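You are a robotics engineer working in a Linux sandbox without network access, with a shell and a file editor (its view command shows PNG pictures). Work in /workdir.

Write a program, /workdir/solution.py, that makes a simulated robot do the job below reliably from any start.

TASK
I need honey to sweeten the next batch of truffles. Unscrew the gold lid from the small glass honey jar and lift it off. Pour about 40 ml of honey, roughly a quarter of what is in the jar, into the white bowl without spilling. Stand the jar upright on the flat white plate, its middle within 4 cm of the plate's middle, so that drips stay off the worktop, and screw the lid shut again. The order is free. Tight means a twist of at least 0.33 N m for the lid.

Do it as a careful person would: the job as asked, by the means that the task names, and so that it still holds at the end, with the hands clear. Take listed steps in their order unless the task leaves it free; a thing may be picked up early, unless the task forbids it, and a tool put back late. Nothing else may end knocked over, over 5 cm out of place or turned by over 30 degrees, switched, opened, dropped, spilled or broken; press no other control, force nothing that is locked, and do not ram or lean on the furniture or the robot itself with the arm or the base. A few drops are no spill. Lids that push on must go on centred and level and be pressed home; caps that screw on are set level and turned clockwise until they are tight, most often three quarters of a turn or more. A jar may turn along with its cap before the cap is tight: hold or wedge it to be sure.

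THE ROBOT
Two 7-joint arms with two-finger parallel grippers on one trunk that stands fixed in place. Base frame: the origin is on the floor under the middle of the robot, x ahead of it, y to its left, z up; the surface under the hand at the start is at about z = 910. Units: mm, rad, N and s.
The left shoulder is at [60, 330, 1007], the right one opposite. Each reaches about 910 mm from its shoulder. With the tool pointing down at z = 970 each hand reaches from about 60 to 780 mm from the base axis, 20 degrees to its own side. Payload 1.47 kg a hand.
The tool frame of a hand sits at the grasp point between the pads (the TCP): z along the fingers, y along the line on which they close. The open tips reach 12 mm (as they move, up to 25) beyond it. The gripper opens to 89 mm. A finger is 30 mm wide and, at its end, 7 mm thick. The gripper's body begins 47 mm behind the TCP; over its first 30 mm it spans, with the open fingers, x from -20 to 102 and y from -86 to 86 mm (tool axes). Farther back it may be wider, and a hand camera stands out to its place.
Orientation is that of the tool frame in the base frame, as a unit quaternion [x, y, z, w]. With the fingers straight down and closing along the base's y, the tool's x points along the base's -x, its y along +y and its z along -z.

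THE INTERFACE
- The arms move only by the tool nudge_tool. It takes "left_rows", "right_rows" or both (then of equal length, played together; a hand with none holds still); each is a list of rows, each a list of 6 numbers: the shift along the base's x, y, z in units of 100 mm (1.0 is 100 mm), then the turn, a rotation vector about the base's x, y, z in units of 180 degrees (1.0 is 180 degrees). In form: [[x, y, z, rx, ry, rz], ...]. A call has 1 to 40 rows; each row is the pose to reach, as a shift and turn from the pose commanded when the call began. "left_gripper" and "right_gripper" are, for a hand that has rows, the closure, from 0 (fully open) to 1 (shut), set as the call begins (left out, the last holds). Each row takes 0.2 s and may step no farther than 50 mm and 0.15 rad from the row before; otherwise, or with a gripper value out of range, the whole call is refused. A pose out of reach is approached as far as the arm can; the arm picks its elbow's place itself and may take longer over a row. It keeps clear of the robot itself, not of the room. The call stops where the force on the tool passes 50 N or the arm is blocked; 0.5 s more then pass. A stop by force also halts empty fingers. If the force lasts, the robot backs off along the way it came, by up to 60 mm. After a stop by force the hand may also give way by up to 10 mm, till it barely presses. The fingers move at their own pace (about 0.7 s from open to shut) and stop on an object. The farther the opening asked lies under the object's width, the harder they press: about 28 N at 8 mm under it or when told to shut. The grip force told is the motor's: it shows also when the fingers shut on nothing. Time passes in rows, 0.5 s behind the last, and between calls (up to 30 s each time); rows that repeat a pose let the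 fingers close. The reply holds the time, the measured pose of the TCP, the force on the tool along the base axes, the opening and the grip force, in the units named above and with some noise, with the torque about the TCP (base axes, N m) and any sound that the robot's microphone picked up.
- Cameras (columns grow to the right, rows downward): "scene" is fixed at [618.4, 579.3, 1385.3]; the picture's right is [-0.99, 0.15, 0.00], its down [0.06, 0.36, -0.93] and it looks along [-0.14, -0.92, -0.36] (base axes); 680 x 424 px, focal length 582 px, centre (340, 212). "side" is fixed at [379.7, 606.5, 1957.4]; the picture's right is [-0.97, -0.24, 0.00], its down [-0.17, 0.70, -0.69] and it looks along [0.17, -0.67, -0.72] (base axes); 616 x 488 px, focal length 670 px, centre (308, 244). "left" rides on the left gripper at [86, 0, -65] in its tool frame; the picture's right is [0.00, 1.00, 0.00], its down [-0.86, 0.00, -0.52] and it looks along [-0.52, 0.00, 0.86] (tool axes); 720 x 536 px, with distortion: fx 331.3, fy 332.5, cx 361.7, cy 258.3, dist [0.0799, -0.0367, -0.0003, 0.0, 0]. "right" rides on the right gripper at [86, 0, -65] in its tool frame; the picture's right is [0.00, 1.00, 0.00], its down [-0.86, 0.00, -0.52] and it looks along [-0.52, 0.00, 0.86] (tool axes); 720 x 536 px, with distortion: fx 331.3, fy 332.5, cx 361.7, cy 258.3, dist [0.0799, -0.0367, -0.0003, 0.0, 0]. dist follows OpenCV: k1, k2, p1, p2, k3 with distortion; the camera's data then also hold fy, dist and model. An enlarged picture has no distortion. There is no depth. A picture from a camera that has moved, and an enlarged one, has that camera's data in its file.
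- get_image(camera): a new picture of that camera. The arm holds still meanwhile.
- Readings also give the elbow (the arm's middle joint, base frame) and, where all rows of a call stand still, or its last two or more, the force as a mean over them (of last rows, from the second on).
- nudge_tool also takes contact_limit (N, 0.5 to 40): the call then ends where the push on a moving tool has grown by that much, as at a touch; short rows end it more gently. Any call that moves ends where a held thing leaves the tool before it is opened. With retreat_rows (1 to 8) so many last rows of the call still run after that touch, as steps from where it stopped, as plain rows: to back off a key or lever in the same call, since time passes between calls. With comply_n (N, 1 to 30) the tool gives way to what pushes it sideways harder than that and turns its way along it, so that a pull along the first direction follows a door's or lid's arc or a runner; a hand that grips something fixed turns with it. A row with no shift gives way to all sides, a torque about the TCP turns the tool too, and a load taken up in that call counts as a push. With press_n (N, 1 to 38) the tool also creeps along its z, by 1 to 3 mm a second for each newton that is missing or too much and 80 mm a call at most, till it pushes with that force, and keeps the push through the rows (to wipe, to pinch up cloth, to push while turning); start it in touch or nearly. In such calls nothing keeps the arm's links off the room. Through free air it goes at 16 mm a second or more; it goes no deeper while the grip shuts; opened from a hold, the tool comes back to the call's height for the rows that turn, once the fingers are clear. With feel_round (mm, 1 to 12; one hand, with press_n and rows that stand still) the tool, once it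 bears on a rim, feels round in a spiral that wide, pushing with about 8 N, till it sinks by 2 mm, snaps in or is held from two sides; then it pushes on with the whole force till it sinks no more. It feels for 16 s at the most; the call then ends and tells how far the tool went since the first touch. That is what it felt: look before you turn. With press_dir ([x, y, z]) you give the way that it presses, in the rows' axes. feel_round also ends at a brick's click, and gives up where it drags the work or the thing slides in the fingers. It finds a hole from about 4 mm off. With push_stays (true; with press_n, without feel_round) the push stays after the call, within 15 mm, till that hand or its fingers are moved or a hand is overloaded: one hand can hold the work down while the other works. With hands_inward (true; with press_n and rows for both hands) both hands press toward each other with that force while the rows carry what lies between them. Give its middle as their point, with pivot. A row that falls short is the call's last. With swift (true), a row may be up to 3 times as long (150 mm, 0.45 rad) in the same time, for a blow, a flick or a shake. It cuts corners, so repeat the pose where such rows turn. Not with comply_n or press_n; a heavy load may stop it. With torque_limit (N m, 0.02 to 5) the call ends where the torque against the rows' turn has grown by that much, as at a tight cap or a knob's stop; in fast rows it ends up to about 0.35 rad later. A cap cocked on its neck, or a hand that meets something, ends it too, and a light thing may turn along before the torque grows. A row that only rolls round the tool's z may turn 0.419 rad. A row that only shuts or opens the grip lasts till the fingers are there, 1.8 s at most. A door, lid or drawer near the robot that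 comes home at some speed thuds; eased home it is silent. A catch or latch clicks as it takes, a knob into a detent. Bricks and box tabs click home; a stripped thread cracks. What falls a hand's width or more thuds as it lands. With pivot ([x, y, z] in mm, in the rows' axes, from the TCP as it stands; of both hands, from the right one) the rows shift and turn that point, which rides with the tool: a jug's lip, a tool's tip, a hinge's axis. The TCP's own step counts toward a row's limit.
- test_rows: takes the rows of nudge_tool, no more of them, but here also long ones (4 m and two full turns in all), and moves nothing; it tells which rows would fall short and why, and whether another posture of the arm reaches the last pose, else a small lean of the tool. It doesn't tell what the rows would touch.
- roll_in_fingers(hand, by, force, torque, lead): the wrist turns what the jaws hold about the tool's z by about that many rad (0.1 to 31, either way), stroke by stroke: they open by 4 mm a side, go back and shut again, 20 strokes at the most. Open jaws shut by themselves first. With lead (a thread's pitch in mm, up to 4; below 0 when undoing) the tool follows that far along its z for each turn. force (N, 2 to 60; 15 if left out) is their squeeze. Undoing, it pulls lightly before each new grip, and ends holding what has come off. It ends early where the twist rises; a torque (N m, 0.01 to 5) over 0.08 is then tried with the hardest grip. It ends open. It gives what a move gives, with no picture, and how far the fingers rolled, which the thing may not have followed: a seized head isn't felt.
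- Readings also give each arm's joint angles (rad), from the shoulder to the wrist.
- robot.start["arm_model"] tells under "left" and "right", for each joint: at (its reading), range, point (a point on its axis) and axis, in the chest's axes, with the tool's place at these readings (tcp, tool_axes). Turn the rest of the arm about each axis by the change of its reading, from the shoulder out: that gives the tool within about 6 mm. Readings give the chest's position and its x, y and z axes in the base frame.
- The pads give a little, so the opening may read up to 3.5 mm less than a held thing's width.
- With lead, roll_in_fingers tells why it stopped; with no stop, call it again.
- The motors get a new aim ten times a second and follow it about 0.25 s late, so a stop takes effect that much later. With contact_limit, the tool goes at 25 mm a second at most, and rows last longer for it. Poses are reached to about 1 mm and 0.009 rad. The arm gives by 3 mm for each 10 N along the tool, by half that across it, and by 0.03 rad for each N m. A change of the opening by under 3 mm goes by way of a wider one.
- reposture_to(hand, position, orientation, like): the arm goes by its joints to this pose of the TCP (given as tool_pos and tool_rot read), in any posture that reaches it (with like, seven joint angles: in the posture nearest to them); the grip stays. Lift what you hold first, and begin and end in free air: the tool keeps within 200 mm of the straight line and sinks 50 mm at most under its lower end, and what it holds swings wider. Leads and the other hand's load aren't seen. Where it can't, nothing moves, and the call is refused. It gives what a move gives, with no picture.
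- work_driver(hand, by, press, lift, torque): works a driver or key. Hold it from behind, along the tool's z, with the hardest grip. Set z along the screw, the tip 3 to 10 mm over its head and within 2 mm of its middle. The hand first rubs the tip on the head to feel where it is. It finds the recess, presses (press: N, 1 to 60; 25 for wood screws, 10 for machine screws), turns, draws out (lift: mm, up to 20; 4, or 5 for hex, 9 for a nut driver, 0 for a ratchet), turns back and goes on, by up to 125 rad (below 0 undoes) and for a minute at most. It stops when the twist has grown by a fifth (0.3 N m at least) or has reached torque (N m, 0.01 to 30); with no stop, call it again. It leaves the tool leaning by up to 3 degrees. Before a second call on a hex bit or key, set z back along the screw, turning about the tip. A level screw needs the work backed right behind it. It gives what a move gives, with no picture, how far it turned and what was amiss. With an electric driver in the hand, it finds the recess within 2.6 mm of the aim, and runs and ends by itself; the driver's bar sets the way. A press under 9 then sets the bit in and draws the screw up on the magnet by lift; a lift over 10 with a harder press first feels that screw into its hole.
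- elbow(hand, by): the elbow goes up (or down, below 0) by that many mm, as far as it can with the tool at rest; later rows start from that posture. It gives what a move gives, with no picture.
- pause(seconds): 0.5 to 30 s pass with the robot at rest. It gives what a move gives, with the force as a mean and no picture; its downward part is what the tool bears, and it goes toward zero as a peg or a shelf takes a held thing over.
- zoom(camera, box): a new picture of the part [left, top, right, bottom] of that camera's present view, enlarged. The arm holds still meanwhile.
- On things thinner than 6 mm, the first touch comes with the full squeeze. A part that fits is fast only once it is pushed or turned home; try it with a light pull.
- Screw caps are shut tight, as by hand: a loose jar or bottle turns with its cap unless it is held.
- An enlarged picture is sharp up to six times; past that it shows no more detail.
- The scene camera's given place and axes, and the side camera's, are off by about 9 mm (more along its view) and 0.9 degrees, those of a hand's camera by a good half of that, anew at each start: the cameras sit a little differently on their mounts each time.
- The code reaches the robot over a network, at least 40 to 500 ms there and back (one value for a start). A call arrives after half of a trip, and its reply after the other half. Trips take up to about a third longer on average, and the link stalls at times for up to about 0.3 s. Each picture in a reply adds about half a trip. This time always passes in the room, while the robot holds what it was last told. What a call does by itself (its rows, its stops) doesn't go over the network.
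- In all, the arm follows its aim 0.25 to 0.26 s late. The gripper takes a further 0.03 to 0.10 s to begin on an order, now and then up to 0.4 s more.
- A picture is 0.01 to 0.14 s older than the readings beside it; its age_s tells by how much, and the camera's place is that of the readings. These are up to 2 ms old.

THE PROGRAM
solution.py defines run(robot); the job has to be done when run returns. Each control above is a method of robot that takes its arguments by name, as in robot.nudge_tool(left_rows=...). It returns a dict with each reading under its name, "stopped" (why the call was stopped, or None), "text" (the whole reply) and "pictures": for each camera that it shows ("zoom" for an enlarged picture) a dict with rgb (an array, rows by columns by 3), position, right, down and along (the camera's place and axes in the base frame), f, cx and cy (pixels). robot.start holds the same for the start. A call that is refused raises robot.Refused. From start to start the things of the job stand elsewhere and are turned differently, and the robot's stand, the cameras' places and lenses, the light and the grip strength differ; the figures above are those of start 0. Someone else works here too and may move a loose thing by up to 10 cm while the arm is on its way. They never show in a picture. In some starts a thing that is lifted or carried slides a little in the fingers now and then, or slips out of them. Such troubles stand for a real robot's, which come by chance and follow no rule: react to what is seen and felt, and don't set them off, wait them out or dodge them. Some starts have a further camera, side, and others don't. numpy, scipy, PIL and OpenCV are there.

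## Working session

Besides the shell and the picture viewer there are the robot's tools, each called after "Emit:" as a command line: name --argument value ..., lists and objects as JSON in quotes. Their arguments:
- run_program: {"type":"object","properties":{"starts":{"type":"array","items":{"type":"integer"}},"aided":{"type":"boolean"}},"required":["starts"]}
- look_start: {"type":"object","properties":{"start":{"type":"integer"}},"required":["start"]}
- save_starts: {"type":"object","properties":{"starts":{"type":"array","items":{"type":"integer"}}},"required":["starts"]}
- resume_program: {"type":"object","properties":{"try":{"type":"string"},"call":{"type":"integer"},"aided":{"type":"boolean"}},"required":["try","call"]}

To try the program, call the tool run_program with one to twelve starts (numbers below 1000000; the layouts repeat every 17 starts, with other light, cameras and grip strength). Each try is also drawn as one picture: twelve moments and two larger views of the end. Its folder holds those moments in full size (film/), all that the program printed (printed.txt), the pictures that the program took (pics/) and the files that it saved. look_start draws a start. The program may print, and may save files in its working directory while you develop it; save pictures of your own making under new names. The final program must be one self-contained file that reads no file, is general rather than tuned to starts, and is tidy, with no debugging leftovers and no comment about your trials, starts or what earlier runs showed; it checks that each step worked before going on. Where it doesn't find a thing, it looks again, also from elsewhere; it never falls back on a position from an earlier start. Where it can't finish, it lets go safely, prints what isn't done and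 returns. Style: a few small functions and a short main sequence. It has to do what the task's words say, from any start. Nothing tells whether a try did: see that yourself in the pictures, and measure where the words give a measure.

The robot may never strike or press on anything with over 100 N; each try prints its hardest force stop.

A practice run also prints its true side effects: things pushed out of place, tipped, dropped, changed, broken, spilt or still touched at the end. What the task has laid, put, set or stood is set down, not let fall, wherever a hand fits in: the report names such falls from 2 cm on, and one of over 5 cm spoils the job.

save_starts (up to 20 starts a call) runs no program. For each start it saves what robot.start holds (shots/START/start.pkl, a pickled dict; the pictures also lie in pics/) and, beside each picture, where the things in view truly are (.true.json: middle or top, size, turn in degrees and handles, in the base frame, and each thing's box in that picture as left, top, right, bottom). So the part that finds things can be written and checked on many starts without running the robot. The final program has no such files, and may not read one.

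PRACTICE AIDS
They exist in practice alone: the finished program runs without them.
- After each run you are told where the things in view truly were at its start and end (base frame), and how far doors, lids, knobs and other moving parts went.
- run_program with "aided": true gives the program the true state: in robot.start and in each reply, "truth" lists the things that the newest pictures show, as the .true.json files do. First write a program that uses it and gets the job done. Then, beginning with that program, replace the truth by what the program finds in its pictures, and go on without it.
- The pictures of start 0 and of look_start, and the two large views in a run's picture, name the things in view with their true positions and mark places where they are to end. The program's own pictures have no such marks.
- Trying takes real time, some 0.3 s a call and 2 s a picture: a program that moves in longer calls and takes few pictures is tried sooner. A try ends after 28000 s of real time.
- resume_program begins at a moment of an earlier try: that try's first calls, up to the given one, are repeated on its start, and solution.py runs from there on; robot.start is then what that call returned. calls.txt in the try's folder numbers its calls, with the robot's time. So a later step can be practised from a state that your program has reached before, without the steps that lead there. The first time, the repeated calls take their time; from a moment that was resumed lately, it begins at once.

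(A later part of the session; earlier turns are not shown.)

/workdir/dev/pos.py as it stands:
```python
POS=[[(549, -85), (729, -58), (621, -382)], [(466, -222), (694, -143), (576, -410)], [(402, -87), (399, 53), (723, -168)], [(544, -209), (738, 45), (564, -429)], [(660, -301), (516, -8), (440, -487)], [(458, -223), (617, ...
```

```bash
cd /workdir; cat dev/main.py
```

```text
"""Pour honey from the jar into the bowl, screw the jar shut and stand it on the plate.

The right hand (the capper) lifts the jar by its lid and passes it to the left hand (the holder),
which holds it from the side while the lid is turned and tips it over the bowl. Things are found by
fitting their outlines to the hand cameras' pictures. Lengths are in mm, angles in degrees.
"""
import cv2
import numpy as np
from scipy.ndimage import binary_fill_holes, map_coordinates
from scipy.optimize import least_squares
from scipy.spatial.transform import Rotation

CAPPER, HOLDER = "right", "left"
SHOULDER = {"left": np.array([60.0, 330.0]), "right": np.array([60.0, -330.0])}
CAMERA = np.array([86.0, 0.0, -65.0])
CLEAR_RAY = np.array([-0.26, 0.0, 0.966])  # a line of sight that passes the fingers, in tool axes
UP = np.array([0.0, 0.0, 1.0])
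TABLE = 910.0

ANGLES = np.linspace(0, 2 * np.pi, 72, endpoint=False)
NORMALS = np.c_[np.cos(ANGLES), np.sin(ANGLES)]
CIRCLE = np.array([[np.cos(a), np.sin(a), 0] for a in np.linspace(0, 2 * np.pi, 180, endpoint=False)])
SHIFTS = np.mgrid[-24:25:3, -24:25:3, -24:25:3].reshape(3, -1).T
SPAN = np.linspace(-32, -8, 30)  # heights from the TCP at which the held jar is seen against the fingers
CELL = 3.0

# Round things: the height of the top, and circles (radius, depth under the top) that bound them.
LID = dict(name="lid", colour="gold", top=99, profile=[(28.5, 0), (29.7, 2), (29.7, 14)])
BOWL = dict(name="bowl", colour="white", top=68, profile=[(75.6, 1), (71.5, 18), (61.5, 38), (48, 53)])
PLATE = dict(name="plate", colour="white", top=20, profile=[(100.7, 1)])
# The honey in the jar's foot as the holder sees it, measured from the top of the lid that has just come off.
JAR = dict(name="jar", colour="amber", arc=NORMALS[:, 1] < 0.2,
           profile=[(27, 108), (29.6, 107.5), (31.8, 106), (33.2, 103.7), (33.7, 101), (33.7, 82)])
JAR_RADIUS, LID_MIDDLE, LID_TRAVEL = 35.0, 92.0, 9.0

WORK_HEIGHT, HOLD_DEPTH, CLEARANCE = 1171.0, 57.0, 25.0
HOLDER_WAIT = np.array([520.0, 150.0, 1150.0])
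NEARBY = np.array([(0, 0), (70, 0), (0, 80), (0, -80)])
SEARCH = [(560, -250), (560, -20), (500, -470), (720, -150), (400, -100), (380, -400), (680, 80)]

AMOUNT, TOLERANCE = 40.0, 6.0
NEWTONS_PER_ML = 1.42 * 9.81e-3
DRY_TILT, POUR_TILT, ML_PER_DEGREE = 55.0, 75.2, 6.5
TIGHT = 0.6
ATTEMPTS = 5


class Failure(Exception):
    pass


# Poses

def turn(axis, degrees):
    return Rotation.from_rotvec(np.radians(degrees) * axis).as_matrix()


def frame(azimuth, lean):
    """Fingers pointing down and leaning by so much toward the azimuth, with the camera ahead."""
    return Rotation.from_euler("ZYX", [azimuth, -lean, 180], degrees=True).as_matrix()


def side_frame(azimuth):
    """Fingers level, with the camera underneath."""
    return frame(azimuth, 90) @ turn(UP, 180)


WORK_AZIMUTH = 15
UPRIGHT, SIDE = frame(WORK_AZIMUTH, 0), side_frame(WORK_AZIMUTH - 90)


def bearing(hand, point):
    """Azimuth and level distance of a point from the hand's shoulder."""
    d = np.asarray(point)[:2] - SHOULDER[hand]
    return np.degrees(np.arctan2(d[1], d[0])), np.linalg.norm(d)


def lean_for(point, margin=0):
    """The lean that the capper needs to reach the point and a margin beyond it."""
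    return float(np.clip((bearing(CAPPER, point)[1] + margin - 580) / 5, 0, 40))


def grip_point(top, rot):
    """Where the TCP goes to hold the lid with the fingertips just above the jar's shoulder."""
    return top + UP * (8 * np.hypot(*rot[:2, 2]) - 7) - 10 * rot[:, 2]


def carry_pose(spot, height, lean):
    rot = frame(bearing(CAPPER, spot)[0], lean)
    return grip_point(np.r_[spot[:2], height], rot), rot


def view_pose(spot, rot=None):
    if rot is None:
        azimuth, distance = bearing(CAPPER, spot)
        rot = frame(azimuth, np.interp(distance, [300, 700], [0, 40]))
    return np.r_[spot[:2], TABLE + 15] - rot @ (340 * CLEAR_RAY + CAMERA), rot


def pour_pose(bowl, tilt):
    """The holder's pose with the tilted jar's lip over the middle of the bowl."""
    azimuth, distance = bearing(HOLDER, bowl)
    rot = side_frame(azimuth - np.interp(distance, [350, 600, 880], [55, 40, 27])) @ turn(UP, -tilt)
    pos = bowl - rot @ [-54, 25, 0]
    pos[2] = np.interp(tilt, [0, 30, 60], [1120, 1105, 1080])
    return pos, rot


# Seeing

def colour_maps(rgb):
    """How gold, amber, white and light each pixel is, with the camera's colour cast taken out."""
    img = cv2.GaussianBlur(rgb.astype(np.float32), (0, 0), 0.7) + 1
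    grey = img.mean(2)
    usable = (grey > np.median(grey)) & (img.max(2) < 250)
    img /= np.median(img[usable] / grey[usable][:, None], axis=0)
    yellow = (img[..., :2].min(2) - img[..., 2]) / (img.max(2) + 15)
    bridged = cv2.morphologyEx(yellow, cv2.MORPH_CLOSE, cv2.getStructuringElement(cv2.MORPH_ELLIPSE, (15, 15)))
    gold = np.where(rgb.max(2) > 245, bridged, yellow)
    gold = np.where(binary_fill_holes(gold > 0.25), np.maximum(gold, 0.3), gold).clip(0, 0.4)
    amber = ((img[..., 0] - img[..., 2]) / (img.max(2) + 15)).clip(0, 0.3)
    white = img.min(2) / 255
    return dict(gold=gold, amber=amber, white=white, light=np.log(img.max(2).clip(30, 90)) / 2,
                is_gold=np.clip(gold * 10 - 2, 0, 1), is_white=np.clip(white * 5 - 1.8, 0, 1))


def make_view(picture, shift=0.0):
    view = {key: np.asarray(value) for key, value in picture.items()}
    return {**view, **colour_maps(view["rgb"]), "position": view["position"] + shift}


def project(view, points):
    d = points - view["position"]
    depth = np.maximum(d @ view["along"], 1.0)
    x, y = d @ view["right"] / depth, d @ view["down"] / depth
    r2 = np.minimum(x * x + y * y, 2.2)
    k = 1 + view["dist"][0] * r2 + view["dist"][1] * r2 ** 2
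    return np.stack([view["cx"] + view["f"] * x * k, view["cy"] + view["fy"] * y * k], -1)


def sample(image, pixels, outside=np.nan):
    return map_coordinates(image, [pixels[..., 1], pixels[..., 0]], order=1, cval=outside)


def silhouette(view, thing, top):
    """The points of the thing that lie farthest out in the picture, one for each of NORMALS."""
    points = top + np.vstack([CIRCLE * radius - UP * depth for radius, depth in thing["profile"]])
    return points[np.argmax(project(view, points) @ NORMALS.T, axis=0)]


def edges(image, pixels, normals, reach):
    """The steepest fall of the image near each outline pixel, and whether it is a clear one."""
    steps = np.arange(-reach - 1, reach + 1.1, 0.25)
    values = sample(image, pixels[:, None] + steps[:, None] * normals[:, None])
    drop = np.nan_to_num(values[:, :-8] - values[:, 8:])
    return pixels + steps[4:-4][drop.argmax(1), None] * normals, drop.max(1) > 0.07


def fit(image, outline, normals, slack):
    """The parameters that lay an outline on the image's edges, and the share of it that matches."""
    params = np.zeros(len(slack))
    for reach in (12, 6, 4):
        found, clear = edges(image, outline(params), normals, reach)
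        if clear.sum() < 15:
            return params, 0.0
        result = least_squares(lambda p: np.r_[((outline(p) - found) * normals).sum(1)[clear], p / slack],
                               params, loss="cauchy", max_nfev=20)
        params = result.x
    return params, np.sum(np.abs(result.fun[:-len(slack)]) < 1.2) / len(normals)


def fit_round(view, thing, top, slack=(50, 50, 3)):
    """The top of a round, upright thing near the given place, and how well its outline matches."""
    arc = thing.get("arc", slice(None))
    shift, match = fit(view[thing["colour"]], lambda p: project(view, silhouette(view, thing, top + p)[arc]),
                       NORMALS[arc], slack)
    return top + shift, match


def fit_sides(view, middle, hinge):
    """Refine a point on the held jar's axis and its tilt about the hinge by its sides against the dark fingers."""
    def outline(p):
        centre, axis = middle + np.r_[p[:2], 0], turn(hinge, p[2]) @ UP
        across = np.cross(axis, view["position"] - centre)
        angle = np.degrees(np.arcsin(min(1.0, JAR_RADIUS / np.linalg.norm(across))))
        across *= JAR_RADIUS / np.linalg.norm(across)
        sides = np.array([-turn(axis, angle) @ across, turn(axis, -angle) @ across])
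        return project(view, centre + sides[:, None] + SPAN[:, None] * axis).reshape(-1, 2)

    normals = np.repeat([(0.95, 0.31), (-0.95, 0.31)], len(SPAN), axis=0)
    params, match = fit(view["light"], outline, normals, (10, 10, 10))
    return (middle + np.r_[params[:2], 0], params[2]) if match > 0.6 else (middle, 0.0)


def worktop(view, key, height, outside=0.0):
    """A grid of points at a height over the worktop, and what a colour map shows at them."""
    xs, ys = np.arange(200, 950, CELL), np.arange(-800, 350, CELL)
    grid = np.stack(np.broadcast_arrays(xs[:, None], ys, TABLE + height), -1)
    return grid, sample(view[key], project(view, grid), outside)


def candidates(view, thing):
    """The best places on the worktop for a disc of the thing's colour and size, with their scores."""
    grid, mask = worktop(view, "is_" + thing["colour"], thing["top"], 0.3)
    radius = thing["profile"][0][0] / CELL
    size = int(radius) + 8
    gap = np.hypot(*np.mgrid[-size:size + 1, -size:size + 1]) - radius
    inner, outer = (gap > -7) & (gap < -1), (gap > 2) & (gap < 7)
    score = cv2.filter2D(mask, -1, inner / inner.sum() - outer / outer.sum())
    for _ in range(3):
        i, j = np.unravel_index(score.argmax(), score.shape)
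        yield grid[i, j], score[i, j]
        cv2.circle(score, (int(j), int(i)), int(radius), 0, -1)


def locate(view, thing, need=0.5):
    """The top of a thing that stands on the worktop, or None."""
    best = None
    for guess, score in candidates(view, thing):
        top, match = fit_round(view, thing, guess)
        quality = score * match * np.exp(-((top[2] - guess[2]) / 30) ** 2)
        if quality > need:
            best, need = top, quality
    return best


def locate_fallen(view, need=0.55):
    """The middle of the lid of a jar that lies on its side and the azimuth toward its foot, or None."""
    grid, gold = worktop(view, "is_gold", JAR_RADIUS)
    honey = np.clip(worktop(view, "amber", JAR_RADIUS)[1] * 10 - 0.7, 0, 1) * (1 - gold)
    best = None
    for azimuth in range(0, 360, 5):
        along, across = np.tensordot(turn(UP, -azimuth)[:2, :2], np.mgrid[-30:31, -30:31] * CELL, 1)
        gap = np.maximum(abs(along) - 7, abs(across) - 28)
        band, rim, body = gap < 0, (gap > 4) & (gap < 16), (abs(along - 50) < 35) & (abs(across) < 30)
        score = cv2.filter2D(gold, -1, band / band.sum() - rim / rim.sum())
        score *= np.minimum(4 * cv2.filter2D(honey, -1, body / body.sum()), 1)
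        if score.max() > need:
            best, need = (grid.reshape(-1, 3)[score.argmax()], azimuth), score.max()
    return best


def check_place(view, thing, expected):
    top, match = fit_round(view, thing, expected)
    if match < 0.4 or np.linalg.norm(top - expected) > 12:
        raise Failure(f"the {thing['name']} is not where it was")


def track(view, thing, expected):
    """The top of a thing in or near the fingers, which may have slid from the expected place."""
    image, arc = view[thing["colour"]], thing.get("arc", True)
    pixels = project(view, silhouette(view, thing, expected) + SHIFTS[:, None])
    contrast = sample(image, pixels - 5 * NORMALS, 0) - sample(image, pixels + 5 * NORMALS, 0)
    top, match = fit_round(view, thing, expected + SHIFTS[(contrast * arc).sum(1).argmax()], (30, 30, 30))
    if match < 0.35:
        raise Failure(f"the {thing['name']} is not seen at the hand")
    return top


def first_sight(robot, thing):
    for hand in (CAPPER, HOLDER):
        top = locate(make_view(robot.start["pictures"][hand]), thing)
        if top is not None:
            return top
    return None


class Rig:
    """The robot, its newest readings and what is known of the job so far."""

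    def __init__(self, robot):
        self.robot, self.state = robot, robot.start
        self.seen = {thing["name"]: first_sight(robot, thing) for thing in (LID, BOWL, PLATE)}
        self.camera_shift = {CAPPER: np.zeros(3), HOLDER: np.zeros(3)}
        self.work = None  # where the lid is while both hands work on the jar
        self.come_off = None  # the capper's orientation when the lid came off; None while the jar is shut
        self.full, self.pour_tilt = None, POUR_TILT

    def do(self, control, **args):
        self.state = getattr(self.robot, control)(**args)
        return self.state

    def pose(self, hand):
        return (np.array(self.state[hand + "_tool_pos"]),
                Rotation.from_quat(self.state[hand + "_tool_rot"]).as_matrix())

    def steer(self, hand, pos, rot=None, step=35, swing=0.14, **options):
        """One straight move, turning the way that the wrist can. Gives the reason if it was stopped."""
        here, now = self.pose(hand)
        shift = pos - here
        twist = np.zeros(3) if rot is None else Rotation.from_matrix(rot @ now.T).as_rotvec()
        if np.linalg.norm(twist) > 2.5 and abs(self.state[hand + "_joint angles"][6] + twist @ now[:, 2]) > 3:
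            twist *= 1 - 2 * np.pi / np.linalg.norm(twist)
        count = int(max(np.linalg.norm(shift) / step, np.linalg.norm(twist) / swing)) + 1
        rows = np.outer(np.arange(1, min(count, 40) + 1) / count, np.r_[shift / 100, twist / np.pi])
        return self.do("nudge_tool", **{hand + "_rows": rows.tolist()}, **options)["stopped"]

    def move(self, hand, pos, rot, within=4.0, **options):
        """A move through free air that has to arrive."""
        for _ in range(4):
            stopped = self.steer(hand, pos, rot, **options)
            if stopped:
                raise Failure(f"the {hand} hand was stopped: {stopped}")
            here, now = self.pose(hand)
            miss = np.linalg.norm(here - pos) + 4 * (np.linalg.norm(now - rot) > 0.04)
            if miss < within:
                return
        if miss > 4:
            raise Failure(f"the {hand} hand does not reach {np.round(pos)}")

    def shift(self, hand, by, **options):
        return self.steer(hand, self.pose(hand)[0] + by, **options)

    def rise(self, height):
        pos, rot = self.pose(CAPPER)
        self.move(CAPPER, np.r_[pos[:2], height], rot, step=15)

    def grip(self, hand, closure):
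        self.do("nudge_tool", **{hand + "_rows": [[0.0] * 6], hand + "_gripper": closure})

    def release(self, hand):
        self.grip(hand, 0)
        self.shift(hand, -75 * self.pose(hand)[1][:, 2])

    def holds(self, hand):
        return self.state[hand + "_grasp_force"] > 8 and 48 < self.state[hand + "_width"] < 75

    def lean(self):
        return np.degrees(np.arccos(min(1.0, -self.pose(CAPPER)[1][2, 2])))

    def look(self, hand=CAPPER):
        picture = self.robot.get_image(camera=hand)["pictures"][hand]
        return make_view(picture, self.pose(hand)[1] @ self.camera_shift[hand])


# Finding things

def views(rig, hint, pose_for=view_pose):
    """Pictures of the place where a thing was last seen, of its surroundings and of all the worktop."""
    for spot in ([] if hint is None else list(hint[:2] + NEARBY)) + SEARCH:
        stopped = rig.steer(CAPPER, *pose_for(spot))
        if stopped:
            raise Failure(f"the search was stopped: {stopped}")
        yield rig.look()


def find(rig, thing, pose_for=view_pose, need=0.5):
    for view in views(rig, rig.seen[thing["name"]], pose_for):
        top = locate(view, thing, need)
        if top is not None:
            rig.seen[thing["name"]] = top
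            return top
    raise Failure(f"the {thing['name']} was not found")


def find_fallen(rig):
    """Search for a jar that lies on its side, and measure it from straight above."""
    for lid, _ in filter(None, map(locate_fallen, views(rig, rig.seen["lid"]))):
        rig.steer(CAPPER, *view_pose(lid, frame(bearing(CAPPER, lid)[0], 15)))
        fallen = locate_fallen(rig.look())
        if fallen:
            return fallen
    raise Failure("the jar was not found")


def calibrate_camera(rig, top):
    """Learn how the capper's camera sits on its mount from three views of the lid."""
    rot = frame(bearing(CAPPER, top)[0], lean_for(top))
    rows, seen = [], []
    for roll in (0, -65, 65):
        rig.move(CAPPER, grip_point(top, rot) - 70 * rot[:, 2], rot @ turn(UP, roll), swing=0.3 if roll else 0.14)
        spot = locate(rig.look(), LID)
        if spot is not None and np.linalg.norm(spot - top) < 30:
            rows.append(np.c_[np.eye(3)[:, :2], -rig.pose(CAPPER)[1]])
            seen.append(spot - UP * (TABLE + LID["top"]))
    if len(rows) > 1:
        rows, seen = np.vstack(rows), np.hstack(seen)
        answer = np.linalg.lstsq(rows, seen, rcond=None)[0]
        if np.abs(rows @ answer - seen).max() < 4:
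            rig.camera_shift[CAPPER] += answer[2:]
            return
    raise Failure("the views of the lid do not agree")


def lid_top(rig, expected=None):
    """The top of the lid, in the capper's fingers unless it is expected elsewhere."""
    return track(rig.look(), LID, rig.pose(CAPPER)[0] if expected is None else expected)


def jar_mouth(rig):
    """Where the lid comes off the jar in the holder, and the jar's tilt between the fingers."""
    pos, rot = rig.pose(HOLDER)
    view = rig.look(HOLDER)
    over_foot = track(view, JAR, pos + UP * (HOLD_DEPTH + LID_TRAVEL))
    middle, tilt = fit_sides(view, np.r_[over_foot[:2], pos[2]], rot[:, 1])
    return middle + turn(rot[:, 1], tilt) @ UP * (over_foot[2] - pos[2]), tilt


def room(rig, thing, points):
    """How far the points are from the rim of a thing, seen from above."""
    return np.linalg.norm(points - rig.seen[thing["name"]][:2], axis=-1) - thing["profile"][0][0]


def clear_spot(rig, things):
    """A spot that both hands reach, where the jar passes and ends over bare worktop."""
    start = rig.pose(CAPPER)[0][:2]
    spots = np.mgrid[420:561:20, -300:-59:20].reshape(2, -1).T
    spots = spots[np.linalg.norm(spots - SHOULDER[CAPPER], axis=1) < 490]
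    ways = start + np.linspace(0, 1, 12)[:, None, None] * (spots - start)
    free = np.min([room(rig, thing, ways) for thing in things], axis=0).clip(max=90)
    score = free.min(0) + free.mean(0) + free[-1] - 0.05 * np.linalg.norm(spots - start, axis=1)
    return np.r_[spots[score.argmax()], WORK_HEIGHT]


def get_ready(rig):
    """Bring both arms into postures from which all later poses follow, and see where things stand."""
    for hand, pos, rot, joints in (
            (HOLDER, HOLDER_WAIT, SIDE, [0.3, -0.1, -0.4, 2.3, 1.6, 1.4, 0.9]),
            (CAPPER, np.array([430.0, -260.0, 1170.0]), frame(10, 25), [0.1, -0.5, 0.1, 2.1, 0.0, 1.2, 0.0])):
        try:
            rig.do("reposture_to", hand=hand, position=pos.tolist(), like=joints,
                   orientation=Rotation.from_matrix(rot).as_quat().tolist())
        except rig.robot.Refused:
            rig.steer(hand, pos)
            raise
    calibrate_camera(rig, find(rig, LID))
    find(rig, BOWL)
    find(rig, PLATE)


# Moving the shut jar

def park_holder(rig):
    if np.linalg.norm(rig.pose(HOLDER)[0] - HOLDER_WAIT) > 10:
        rig.release(HOLDER)
        rig.move(HOLDER, HOLDER_WAIT, SIDE)


def stand_up(rig, lid, azimuth):
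    """Right a fallen jar: raise its lid in a loose grip, so that it swings up on the edge of its foot."""
    rot = frame((azimuth + 90) % 180 - 90, 0)
    foot, across = turn(UP, azimuth)[:, :2].T
    for height, options in ((100, {}), (10, dict(step=6, contact_limit=8))):
        rig.move(CAPPER, lid - 4 * foot + height * UP, rot, **options)
    rig.grip(CAPPER, 0.362)
    arm = JAR_RADIUS * UP - LID_MIDDLE * foot
    rows = [np.r_[(turn(across, angle) @ arm - arm) / 100, 0, 0, 0].tolist() for angle in range(3, 91, 3)]
    rig.do("nudge_tool", right_rows=rows, contact_limit=15)
    rig.release(CAPPER)


def pick_jar(rig, lean=0):
    """Grip the jar by its lid, with the capper leaning by at least so much."""
    park_holder(rig)
    rig.release(CAPPER)
    try:
        top = find(rig, LID)
    except Failure:
        stand_up(rig, *find_fallen(rig))
        top = find(rig, LID)
    rot = frame(bearing(CAPPER, top)[0], max(lean, lean_for(top)))
    rig.move(CAPPER, grip_point(top, rot) - 50 * rot[:, 2], rot)
    top = lid_top(rig, top)
    rig.move(CAPPER, grip_point(top, rot), rot, step=6, contact_limit=10)
    check_place(rig.look(), LID, top)
    rig.grip(CAPPER, 1)
    if not rig.holds(CAPPER):
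        raise Failure("the lid was missed")


def carry(rig, spot):
    """Take the hanging jar over a spot, slowly and no higher than the things on its way ask for."""
    start, rot = rig.pose(CAPPER)
    way = np.linspace(start[:2], spot[:2], 20)
    hurdle = max(thing["top"] * (room(rig, thing, way).min() < JAR_RADIUS + 20) for thing in (BOWL, PLATE))
    goal = carry_pose(spot, TABLE + hurdle + CLEARANCE + LID["top"], rig.lean())
    try:
        rig.move(CAPPER, np.r_[start[:2], goal[0][2]], rot, step=15, contact_limit=8)
        rig.move(CAPPER, *goal, step=15, contact_limit=4)
    finally:
        rig.seen["lid"] = rig.pose(CAPPER)[0]


def set_down(rig, depth):
    if not rig.shift(CAPPER, -depth * UP, step=max(3, depth / 35), contact_limit=4) or not rig.holds(CAPPER):
        raise Failure("no support was felt under the load")
    rig.release(CAPPER)


def hand_over(rig):
    park_holder(rig)
    rig.work = clear_spot(rig, (BOWL, PLATE))
    carry(rig, rig.work)
    rot = frame(WORK_AZIMUTH, rig.lean())
    rig.move(CAPPER, grip_point(rig.work, rot), rot, step=15)
    hold = lid_top(rig) - UP * HOLD_DEPTH
    rig.move(HOLDER, hold - 80 * SIDE[:, 2], SIDE, within=2)
    rig.move(HOLDER, hold, SIDE, step=6, contact_limit=8)
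    rig.grip(HOLDER, 1)
    if not rig.holds(HOLDER):
        raise Failure("the holding hand missed the jar")


# Opening the jar

def straddle_lid(rig, rot):
    """Open the capper and centre it round the lid on the held jar."""
    rig.grip(CAPPER, 0.12)
    top = lid_top(rig, rig.pose(HOLDER)[0] + UP * HOLD_DEPTH)
    rig.move(CAPPER, grip_point(top, rot), rot, within=1.5)


def unscrew(rig):
    straddle_lid(rig, UPRIGHT)
    reply = rig.do("roll_in_fingers", hand=CAPPER, by=-12, force=28, torque=2, lead=-3)
    if "come off" not in (reply["stopped"] or "") or not rig.holds(CAPPER):
        raise Failure("the lid did not come off")


def open_jar(rig):
    if not rig.holds(HOLDER):
        if not rig.holds(CAPPER):
            pick_jar(rig)
        hand_over(rig)
    unscrew(rig)
    # The lid is right over the upright jar now, which calibrates the holder's camera.
    top = lid_top(rig)
    for _ in range(2):
        rig.camera_shift[HOLDER] += (top - jar_mouth(rig)[0]) @ rig.pose(HOLDER)[1]
    if rig.shift(CAPPER, 55 * UP, step=5, contact_limit=10):
        raise Failure("the lid could not be lifted off")
    rig.come_off = rig.pose(CAPPER)[1]


# Pouring

def watch_bowl(rig):
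    """Set the capper where it sees the bowl from beside the holder's way. Gives the bowl's top."""
    for _ in range(3):
        hint = rig.seen["bowl"]
        if np.linalg.norm(find(rig, BOWL, lambda spot: view_pose(spot, frame(72, 42))) - hint) < 30:
            return rig.seen["bowl"]
    raise Failure("the bowl cannot be kept in view")


def weigh(rig):
    """What the holder bears, in ml of honey."""
    return -rig.do("pause", seconds=30)[HOLDER + "_mean force"][2] / NEWTONS_PER_ML


def tip_jar(rig, bowl):
    """Tip the jar step by step while the bowl stays under it, then back until nothing flows."""
    try:
        for tilt in rig.pour_tilt - np.array([10.5, 8.5, 6.5, 4.5, 2.5, 1.2, 0]):
            check_place(rig.look(), BOWL, bowl)
            rig.steer(HOLDER, *pour_pose(bowl, tilt), swing=0.05)
            rig.do("pause", seconds=2.5)
    finally:
        rig.move(HOLDER, *pour_pose(bowl, DRY_TILT), swing=0.1)


def pour(rig):
    if rig.come_off is None or not rig.holds(HOLDER):
        raise Failure("the open jar is not in hand")
    rig.move(HOLDER, HOLDER_WAIT, SIDE)
    bowl = watch_bowl(rig)
    rig.move(HOLDER, *pour_pose(bowl, 0), step=25, swing=0.1)
    try:
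        for tilt in (30, DRY_TILT):
            rig.move(HOLDER, *pour_pose(bowl, tilt), step=25, swing=0.1)
        rig.full = rig.full or weigh(rig)
        tip_jar(rig, bowl)
        missing = AMOUNT - (rig.full - weigh(rig))
    finally:
        for tilt in (30, 0):
            rig.steer(HOLDER, *pour_pose(bowl, tilt), swing=0.1)
        rig.steer(HOLDER, HOLDER_WAIT, SIDE)
    if missing > TOLERANCE:
        # Tipping as far again gives about the tolerance; the rest takes more tilt.
        if rig.full > 2 * AMOUNT:
            rig.pour_tilt += min(missing - TOLERANCE, 10) / ML_PER_DEGREE
        raise Failure(f"about {missing:.0f} ml are missing")


# Closing the jar

def present_jar(rig, rot):
    """Hold the jar upright under the capper, however it has slid in the holder. Gives its mouth."""
    rig.move(CAPPER, grip_point(rig.work, rot) + 65 * UP, rot)
    side = SIDE
    for _ in range(3):
        rig.move(HOLDER, rig.work - UP * HOLD_DEPTH, side, step=25)
        mouth, tilt = jar_mouth(rig)
        if abs(tilt) < 1.5:
            break
        side = turn(side[:, 1], -np.clip(tilt, -8, 8)) @ side
    return mouth


def seat_lid(rig):
    """Set the lid on the neck until it is seen to have sunk, gripping it anew if it has slid deep."""
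    rot = rig.come_off
    mouth = present_jar(rig, rot)
    for height, within in ((20, 4), (9, 0.8)):
        rig.move(CAPPER, rig.pose(CAPPER)[0] + mouth + height * UP - lid_top(rig), rot, within, step=15)
    rig.shift(CAPPER, -25 * UP, step=2, contact_limit=3)
    for _ in range(4):
        top = lid_top(rig)
        if top[2] > rig.pose(CAPPER)[0][2] + 3:
            straddle_lid(rig, rot)
            rig.grip(CAPPER, 1)
        elif top[2] < jar_mouth(rig)[0][2] - 2:
            return
        rig.do("nudge_tool", right_rows=[[0.0] * 6] * 3, press_n=4, feel_round=5)
    raise Failure("the lid did not sink onto the neck")


def grips_fast(rig):
    """Shut the capper and tell by a light pull whether what it grips is fast to the holder."""
    rig.grip(CAPPER, 1)
    pos = rig.pose(CAPPER)[0]
    fast = rig.holds(CAPPER) and rig.shift(CAPPER, 8 * UP, step=1, contact_limit=4)
    rig.steer(CAPPER, pos)
    return bool(fast) and rig.holds(CAPPER)


def tighten(rig):
    """Turn the lid until a fresh grip cannot turn it further. Tells whether it is then shut."""
    turned = 0.0
    for _ in range(4):
        reply = rig.do("roll_in_fingers", hand=CAPPER, by=12, force=28, torque=TIGHT, lead=3)
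        turned += reply["fingers rolled"]
        if "twist" in (reply["stopped"] or "") and reply["fingers rolled"] < 1:
            return turned > 3 and grips_fast(rig)
        straddle_lid(rig, UPRIGHT)
    return False


def close_jar(rig):
    if rig.come_off is None:
        return
    if not rig.holds(HOLDER):
        raise Failure("the open jar is not in hand")
    if not rig.holds(CAPPER):
        unscrew(rig)
    seat_lid(rig)
    if not tighten(rig):
        rig.grip(CAPPER, 0.12)
        raise Failure("the lid did not get tight")
    rig.come_off = None


# Ending

def take_back(rig, lean):
    straddle_lid(rig, frame(WORK_AZIMUTH, lean))
    rig.grip(CAPPER, 1)
    if not rig.holds(CAPPER):
        raise Failure("the lid was missed")


def place_jar(rig):
    if rig.come_off is not None:
        raise Failure("the jar is not shut")
    lean = lean_for(rig.seen["plate"], 100)
    if rig.holds(HOLDER):
        take_back(rig, lean)
    elif not rig.holds(CAPPER):
        pick_jar(rig, lean)
    park_holder(rig)
    carry(rig, rig.seen["plate"])
    try:
        check_place(rig.look(), PLATE, rig.seen["plate"])
    except Failure:
        rig.rise(WORK_HEIGHT)
        find(rig, PLATE, lambda spot: carry_pose(spot, WORK_HEIGHT, rig.lean()), need=0.25)
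        raise
    set_down(rig, CLEARANCE + BOWL["top"])
    off = np.linalg.norm((find(rig, LID) - find(rig, PLATE, need=0.25))[:2])
    if off > 30:
        raise Failure(f"the jar stands {off:.0f} mm from the plate's middle")


def let_go(rig):
    """Set a lid and a jar that are still in the hands down on clear spots of the worktop."""
    for _ in range(2):
        if rig.holds(HOLDER) and not rig.holds(CAPPER):
            rig.grip(CAPPER, 0.12)
            rig.move(CAPPER, grip_point(present_jar(rig, UPRIGHT) - LID_TRAVEL * UP, UPRIGHT), UPRIGHT,
                     step=6, contact_limit=8)
        if not rig.holds(HOLDER) or grips_fast(rig):
            park_holder(rig)
        if rig.holds(CAPPER):
            rig.rise(WORK_HEIGHT + 55)
            rig.move(HOLDER, HOLDER_WAIT, SIDE)
            rig.seen["lid"] = clear_spot(rig, (BOWL, PLATE, LID))
            rig.move(CAPPER, *carry_pose(rig.seen["lid"], WORK_HEIGHT, rig.lean()))
            set_down(rig, WORK_HEIGHT - TABLE)
    rig.release(CAPPER)


def attempt(rig, step, task):
    """Try a step several times; each try takes up the job as it finds it. Tells whether it worked."""
    for _ in range(ATTEMPTS):
        try:
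            step(rig)
            return True
        except (Failure, rig.robot.Refused) as error:
            reason = error
    print(f"Not done: {task} ({reason})")
    return False


def run(robot):
    rig = Rig(robot)
    if attempt(rig, get_ready, "the whole job"):
        attempt(rig, open_jar, "open the jar")
        attempt(rig, pour, "pour the honey")
        attempt(rig, close_jar, "screw the lid shut")
        attempt(rig, place_jar, "stand the jar on the plate")
        attempt(rig, let_go, "let go")
```

```bash
cd /workdir; cat dev/rep.sh; cat dev/dbg.py; sh dev/rep.sh runs/026_start* 2>&1 | head -150
```

```text
for d in "$@"; do echo "== $d"; cat $d/printed.txt; grep -h "weigh\|FAIL\|rolled\|heard\|left the tool\|fit_sides\|went since" $d/log.txt | sed 's/.*fit_sides.*tilt/tilt/; s/ *# //; s/^ *//; s/fingers //; s/\(weigh [0-9]*\..\).*/\1/; s/the right tool went since the first touch:/feel/' | cut -c1-110 | tr '\n' '|'; echo; done

import pickle as _pk
np.set_printoptions(precision=1, suppress=True, linewidth=220)
_f = open('log.txt', 'w', buffering=1)
def log(*a): print('   #', *a, file=_f)
_n = [0]
class _Proxy:
    def __init__(s, robot): s._r = robot; s.start = robot.start; s.Refused = robot.Refused
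    def __getattr__(s, control):
        def call(**args):
            o = getattr(s._r, control)(**args); _n[0] += 1
            a = {k: (len(v) if 'rows' in k else v) for k, v in args.items() if k not in ('position', 'orientation', 'like')}
            t = f"[{_n[0]}] t{o.get('t')} {control} {a}"
            if control in ('get_image', 'zoom'):
                p = list(o['pictures'].values())[0]
                cv2.imwrite(f'v{_n[0]:03d}.png', p['rgb'][..., ::-1])
                _pk.dump(({k: v for k, v in p.items() if k != 'rgb'}, {k: v for k, v in s._last.items() if k not in ('pictures', 'arm_model')}), open(f'v{_n[0]:03d}.pkl', 'wb'))
                print(t, *[f"{x['name']} {x['centre']} tilt {x.get('tilt')} yaw {x.get('yaw')};" for x in o.get('truth', []) if x['name'] in ('lid', 'honey jar', 'cereal bowl') and 'centre' in x], file=_f); return o
            if 'left_tool_pos' not in o:
                print(t, o['text'], file=_f); return o
            s._last = o
            for h in ('left', 'right'):
                t += f"\n      {h[0].upper()} p{o[h+'_tool_pos']} F{o.get(h+'_mean force', o[h+'_ft_force'])} T{o[h+'_ft_torque']} w{o[h+'_width']} g{o[h+'_grasp_force']} q{np.round(o[h+'_joint angles'],1)}"
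            extra = [l for l in o['text'].split('\n') if l and not l.startswith(('t:', 'left_', 'right_', 'chest', 'head')) and 'joints allow' not in l]
            print(t, *extra, sep='\n      ', file=_f)
            return o
        return call
_init = Rig.__init__
def _init2(self, robot):
    p = _Proxy(robot); p._last = robot.start; _init(self, p)
Rig.__init__ = _init2

def _wrap(name, show):
    f = globals()[name]
    def g(*a, **k):
        try: r = f(*a, **k)
        except Failure as e:
            log(name, 'FAILURE', e); raise
        log(name, show(a, r)); return r
    globals()[name] = g
_nm = lambda a: a[1]['name']
_wrap('locate', lambda a, r: f"{_nm(a)} {r}")
_wrap('fit_round', lambda a, r: f"{_nm(a)} {r[0]} match {r[1]:.2f}")
_wrap('fit_sides', lambda a, r: f"{r[0]} tilt {r[1]:.1f}")
for _k in ('calibrate_camera', 'clear_spot', 'weigh', 'jar_mouth', 'grips_fast', 'tighten', 'present_jar', 'seat_lid', 'unscrew', 'pick_jar', 'hand_over', 'locate_fallen', 'carry', 'stand_up'):
    _wrap(_k, lambda a, r: r)
def _step(name):
    f = globals()[name]
    def g(rig):
        try: f(rig)
        except (Failure, rig.robot.Refused) as e:
            log('STEP', name, 'FAILED', e); print(f'[{_n[0]}] retry {name}: {e}'); raise
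        log('STEP', name, 'done')
    globals()[name] = g
for _k in ('get_ready', 'open_jar', 'pour', 'close_jar', 'place_jar', 'let_go'): _step(_k)
== runs/026_start41
rolled: -5.76|tilt -0.3|tilt -0.2|weigh 287.8|weigh 239.7|tilt 0.0|tilt 0.0|feel [-1.0, 0.0, -7.3]|tilt 0.0|rolled: 4.573|rolled: 0.017|
== runs/026_start42
[72] retry pour: about 7 ml are missing
rolled: -5.76|tilt 1.2|tilt 1.1|weigh 279.9|weigh 246.9|STEP pour FAILED about 7 ml are missing|weigh 242.6|tilt 0.9|tilt 1.4|rolled: 4.573|rolled: 0.017|
== runs/026_start43
rolled: -5.585|tilt 0.8|tilt 0.7|weigh 286.4|weigh 243.3|tilt 1.1|tilt 1.7|rolled: 4.451|rolled: 0.017|
== runs/026_start44
rolled: -5.76|tilt 0.4|tilt 0.3|weigh 284.9|weigh 244.0|tilt 0.5|tilt 0.3|feel [0.7, 2.4, -7.8]|tilt 0.4|rolled: 4.451|rolled: 0.017|
== runs/026_start45
rolled: -5.76|tilt 1.0|tilt 1.6|weigh 283.5|weigh 241.9|tilt 1.0|feel [0.6, -3.4, -1.6]|tilt 2.1|rolled: 4.573|rolled: 0.017|
== runs/026_start46
[40] retry pour: the search was stopped: stopped in row 13 (right hand): the arm was blocked; the commanded pose is now the measured one
[42] retry pour: the search was stopped: stopped in row 3 (right hand): the arm was blocked (hand on something outside); the commanded pose is now the measured one
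[44] retry pour: the search was stopped: stopped in row 2 (right hand): the arm was blocked; the commanded pose is now the measured one
[46] retry pour: the search was stopped: stopped in row 2 (right hand): the arm was blocked; the commanded pose is now the measured one
[48] retry pour: the search was stopped: stopped in row 2 (right hand): the arm was blocked (hand on something outside); the commanded pose is now the measured one
Not done: pour the honey (the search was stopped: stopped in row 2 (right hand): the arm was blocked (hand on something outside); the commanded pose is now the measured one)
rolled: -5.934|tilt -0.3|tilt -0.0|STEP pour FAILED the search was stopped: stopped in row 13 (right hand): the arm was blocked; the commanded po|STEP pour FAILED the search was stopped: stopped in row 3 (right hand): the arm was blocked (hand on something|STEP pour FAILED the search was stopped: stopped in row 2 (right hand): the arm was blocked; the commanded pos|STEP pour FAILED the search was stopped: stopped in row 2 (right hand): the arm was blocked; the commanded pos|STEP pour FAILED the search was stopped: stopped in row 2 (right hand): the arm was blocked (hand on something|tilt -0.0|tilt 0.3|feel [2.0, 1.2, -7.3]|tilt 0.1|rolled: 4.573|rolled: 0.017|
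== runs/026_start47
rolled: -5.934|tilt -0.6|tilt 0.2|weigh 284.2|weigh 244.0|tilt -3.3|tilt -0.2|tilt 0.3|rolled: 4.433|rolled: 0.017|
== runs/026_start48
rolled: -5.76|tilt -0.0|tilt -0.0|weigh 282.8|weigh 246.9|tilt -0.6|tilt -0.0|rolled: 4.573|rolled: 0.017|
== runs/026_start49
rolled: -5.934|tilt 0.6|tilt 0.6|weigh 283.5|weigh 243.3|tilt -0.2|tilt -0.3|rolled: 4.573|rolled: 0.017|
== runs/026_start50
rolled: -5.934|tilt -0.4|tilt -0.4|weigh 282.8|weigh 242.6|tilt -0.2|tilt -0.1|feel [-0.9, 2.1, -7.1]|tilt 0.4|rolled: 4.451|rolled: 0.017|
== runs/026_start52
rolled: -5.76|tilt -0.5|tilt -0.4|weigh 284.2|weigh 242.6|tilt 0.1|tilt 0.4|rolled: 4.573|rolled: 0.017|
== runs/026_start54
rolled: -5.76|tilt -0.3|tilt -0.1|weigh 284.9|weigh 248.3|tilt -0.1|tilt -0.4|rolled: 4.451|rolled: 0.017|
```

```bash
cd /workdir; ls runs/026_start46 runs/026_start46/film; sed -n '/^\[36\]/,/^\[50\]/p' runs/026_start46/log.txt | cut -c1-260; python dev/pos.py
```

```text
runs/026_start46:
calls.txt
film
film.png
log.txt
pics
printed.txt
solution.py
v004.pkl
v004.png
v006.pkl
v006.png
v008.pkl
v008.png
v010.pkl
v010.png
v012.pkl
v012.png
v014.pkl
v014.png
v018.pkl
v018.png
v020.pkl
v020.png
v022.pkl
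v022.png
v027.pkl
v027.png
v032.pkl
v032.png
v035.pkl
v035.png
v036.pkl
v036.png
v037.pkl
v037.png
v051.pkl
v051.png
v052.pkl
v052.png
v054.pkl
v054.png
v058.pkl
v058.png
v059.pkl
v059.png
v061.pkl
v061.png
v062.pkl
v062.png
v065.pkl
v065.png
v072.pkl
v072.png
v080.pkl
v080.png
v085.pkl
v085.png
v087.pkl
v087.png

runs/026_start46/film:
00_0s.png
01_12s.png
02_24s.png
03_31s.png
04_44s.png
05_77s.png
06_91s.png
07_105s.png
08_139s.png
09_146s.png
10_165s.png
11_177s.png
[36] tNone get_image {'camera': 'left'} honey jar [439.0, -180.0, 1116.0] tilt 0 yaw 3.0; cereal bowl [754.0, -77.0, 944.0] tilt 0 yaw -14.0; lid [440.0, -180.0, 1169.0] tilt 1 yaw -17.0;
   # fit_round jar [ 441.1 -186.8 1177.3] match 0.83
   # fit_sides [ 441.1 -186.8 1111.5] tilt -0.3
   # jar_mouth (array([ 441. , -186.5, 1177.3]), np.float64(-0.2946497241393671))
[37] tNone get_image {'camera': 'left'} honey jar [439.0, -180.0, 1116.0] tilt 0 yaw 3.0; cereal bowl [754.0, -77.0, 944.0] tilt 0 yaw -14.0; lid [440.0, -180.0, 1169.0] tilt 1 yaw -17.0;
   # fit_round jar [ 440.6 -181.  1176.2] match 0.83
   # fit_sides [ 440.5 -181.  1111.5] tilt -0.0
   # jar_mouth (array([ 440.5, -181. , 1176.2]), np.float64(-0.0407729072005574))
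[38] t74.3 nudge_tool {'right_rows': 12, 'contact_limit': 10}
      L p[439.7, -179.4, 1111.5] F[-0.8, -0.1, 1.0] T[0.01, 0.01, -0.01] w67.6 g27.6 q[0.6 0.  0.2 2.1 2.4 0.8 0.6]
      R p[439.2, -180.7, 1234.7] F[0.3, -0.2, -0.8] T[0.02, 0.01, 0.0] w59.2 g27.2 q[ 0.4 -0.1 -0.   1.4  0.   1.9 -2.7]
   # STEP open_jar done
[39] t76.9 nudge_tool {'left_rows': 10}
      L p[518.3, 151.1, 1152.0] F[0.1, -0.4, -3.3] T[-0.01, 0.01, 0.03] w67.6 g28.1 q[ 0.2 -0.2 -0.3  2.3  1.6  1.4  1. ]
      R p[439.1, -180.6, 1234.7] F[0.4, 0.4, 0.2] T[-0.02, 0.0, 0.03] w59.2 g28.1 q[ 0.4 -0.1 -0.   1.4  0.   1.9 -2.7]
[40] t80.0 nudge_tool {'right_rows': 14}
      L p[518.7, 150.6, 1152.0] F[0.8, -0.3, -3.8] T[-0.02, 0.02, 0.0] w67.6 g27.9 q[ 0.2 -0.2 -0.3  2.3  1.6  1.4  1. ]
      R p[650.4, -212.5, 1153.7] F[-0.6, 2.0, -1.0] T[-0.09, -0.04, -0.05] w59.2 g27.9 q[ 0.1  0.4 -0.2  1.2  0.7  1.6 -1.7]
      the right wrist leant on something, up to 41 N
      stops so far: 1
      stopped in row 13 (right hand): the arm was blocked; the commanded pose is now the measured one
   # STEP pour FAILED the search was stopped: stopped in row 13 (right hand): the arm was blocked; the commanded pose is now the measured one
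[41] t80.8 nudge_tool {'left_rows': 1}
      L p[519.5, 149.8, 1149.9] F[-0.5, -0.3, -3.9] T[0.01, -0.03, 0.0] w67.6 g27.7 q[ 0.2 -0.2 -0.3  2.3  1.6  1.4  1. ]
      R p[650.5, -212.4, 1154.0] F[-0.3, 0.5, -0.1] T[0.01, 0.01, -0.02] w59.2 g27.5 q[ 0.1  0.4 -0.2  1.2  0.7  1.6 -1.7]
      the right wrist leant on something, up to 8 N
      stops so far: 1
[42] t81.9 nudge_tool {'right_rows': 3}
      L p[519.5, 149.5, 1150.1] F[0.0, -0.5, -4.2] T[-0.03, 0.01, 0.0] w67.6 g27.7 q[ 0.2 -0.2 -0.3  2.3  1.6  1.4  1. ]
      R p[666.1, -207.2, 1156.3] F[0.0, 0.4, -0.7] T[-0.03, 0.03, -0.02] w59.2 g27.7 q[ 0.1  0.4 -0.2  1.2  0.8  1.5 -1.6]
      the right wrist leant on something, up to 45 N
      hardest press of base, trunk or arm so far: 35 N
      stops so far: 2
      stopped in row 3 (right hand): the arm was blocked (hand on something outside); the commanded pose is now the measured one
   # STEP pour FAILED the search was stopped: stopped in row 3 (right hand): the arm was blocked (hand on something outside); the commanded pose is now the measured one
[43] t82.6 nudge_tool {'left_rows': 1}
      L p[519.3, 150.1, 1150.0] F[-1.4, 0.3, -3.5] T[-0.01, 0.0, -0.03] w67.6 g27.9 q[ 0.2 -0.2 -0.3  2.3  1.6  1.4  1. ]
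      R p[666.2, -207.2, 1156.7] F[0.4, 0.1, -0.1] T[0.0, 0.04, 0.03] w59.2 g27.8 q[ 0.1  0.4 -0.2  1.1  0.8  1.5 -1.6]
      the right wrist leant on something, up to 8 N
      hardest press of base, trunk or arm so far: 35 N
      stops so far: 2
[44] t83.6 nudge_tool {'right_rows': 2}
      L p[519.4, 149.5, 1149.7] F[1.1, -0.7, -3.8] T[0.02, -0.02, 0.0] w67.6 g27.7 q[ 0.2 -0.2 -0.3  2.3  1.6  1.4  1. ]
      R p[678.1, -204.1, 1156.1] F[0.4, -1.4, 0.9] T[0.07, 0.05, 0.07] w59.2 g27.5 q[ 0.1  0.4 -0.2  1.1  0.8  1.5 -1.6]
      the right wrist leant on something, up to 45 N
      hardest press of base, trunk or arm so far: 35 N
      stops so far: 3
      stopped in row 2 (right hand): the arm was blocked; the commanded pose is now the measured one
   # STEP pour FAILED the search was stopped: stopped in row 2 (right hand): the arm was blocked; the commanded pose is now the measured one
[45] t84.4 nudge_tool {'left_rows': 1}
      L p[519.6, 150.3, 1150.1] F[0.5, -0.2, -3.8] T[-0.02, 0.03, 0.01] w67.6 g27.8 q[ 0.2 -0.2 -0.3  2.3  1.6  1.4  1. ]
      R p[678.3, -204.1, 1156.2] F[-0.5, -0.3, 0.3] T[-0.02, -0.01, -0.02] w59.2 g27.5 q[ 0.1  0.4 -0.2  1.1  0.8  1.5 -1.6]
      the right wrist leant on something, up to 10 N
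      hardest press of base, trunk or arm so far: 35 N
      stops so far: 3
[46] t85.4 nudge_tool {'right_rows': 2}
      L p[519.6, 149.9, 1150.3] F[-0.6, 0.0, -4.1] T[0.0, -0.02, -0.02] w67.6 g27.3 q[ 0.2 -0.2 -0.3  2.3  1.6  1.4  1. ]
      R p[684.2, -202.1, 1155.4] F[0.1, -0.2, 0.0] T[-0.02, -0.02, 0.0] w59.2 g28.2 q[ 0.1  0.4 -0.2  1.2  0.8  1.4 -1.5]
      the right wrist leant on something, up to 39 N
      hardest press of base, trunk or arm so far: 35 N
      stops so far: 4
      stopped in row 2 (right hand): the arm was blocked; the commanded pose is now the measured one
   # STEP pour FAILED the search was stopped: stopped in row 2 (right hand): the arm was blocked; the commanded pose is now the measured one
[47] t86.2 nudge_tool {'left_rows': 1}
      L p[519.3, 150.7, 1149.7] F[0.9, -0.2, -4.8] T[0.0, 0.03, -0.01] w67.6 g28.1 q[ 0.2 -0.2 -0.3  2.3  1.6  1.4  1. ]
      R p[684.2, -202.1, 1155.4] F[0.6, 0.0, 0.5] T[-0.02, 0.01, 0.02] w59.2 g27.8 q[ 0.1  0.4 -0.2  1.2  0.8  1.4 -1.5]
      the right wrist leant on something, up to 8 N
      hardest press of base, trunk or arm so far: 35 N
      stops so far: 4
[48] t87.2 nudge_tool {'right_rows': 2}
      L p[519.4, 150.7, 1148.9] F[-0.4, -0.3, -3.7] T[-0.01, 0.01, -0.05] w67.6 g27.4 q[ 0.2 -0.2 -0.3  2.3  1.6  1.4  1. ]
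      R p[688.7, -198.5, 1156.3] F[1.5, -3.5, 0.0] T[0.2, 0.09, 0.1] w59.2 g28.0 q[ 0.1  0.4 -0.2  1.2  0.8  1.4 -1.5]
      the right wrist leant on something, up to 56 N
      hardest press of base, trunk or arm so far: 44 N
      stops so far: 5
      stopped in row 2 (right hand): the arm was blocked (hand on something outside); the commanded pose is now the measured one
   # STEP pour FAILED the search was stopped: stopped in row 2 (right hand): the arm was blocked (hand on something outside); the commanded pose is now the measured one
[49] t90.6 nudge_tool {'right_rows': 13}
      L p[518.9, 150.2, 1149.2] F[0.9, 0.2, -3.0] T[-0.01, -0.02, -0.01] w67.6 g27.2 q[ 0.2 -0.2 -0.3  2.3  1.6  1.4  1. ]
      R p[439.3, -179.7, 1238.8] F[0.3, 0.2, 0.0] T[0.01, -0.03, 0.01] w58.9 g26.5 q[ 0.3 -0.1  0.1  1.3  0.   1.9 -2.7]
      the right wrist leant on something, up to 18 N
      hardest press of base, trunk or arm so far: 44 N
      stops so far: 5
[50] t93.9 nudge_tool {'left_rows': 14}
```

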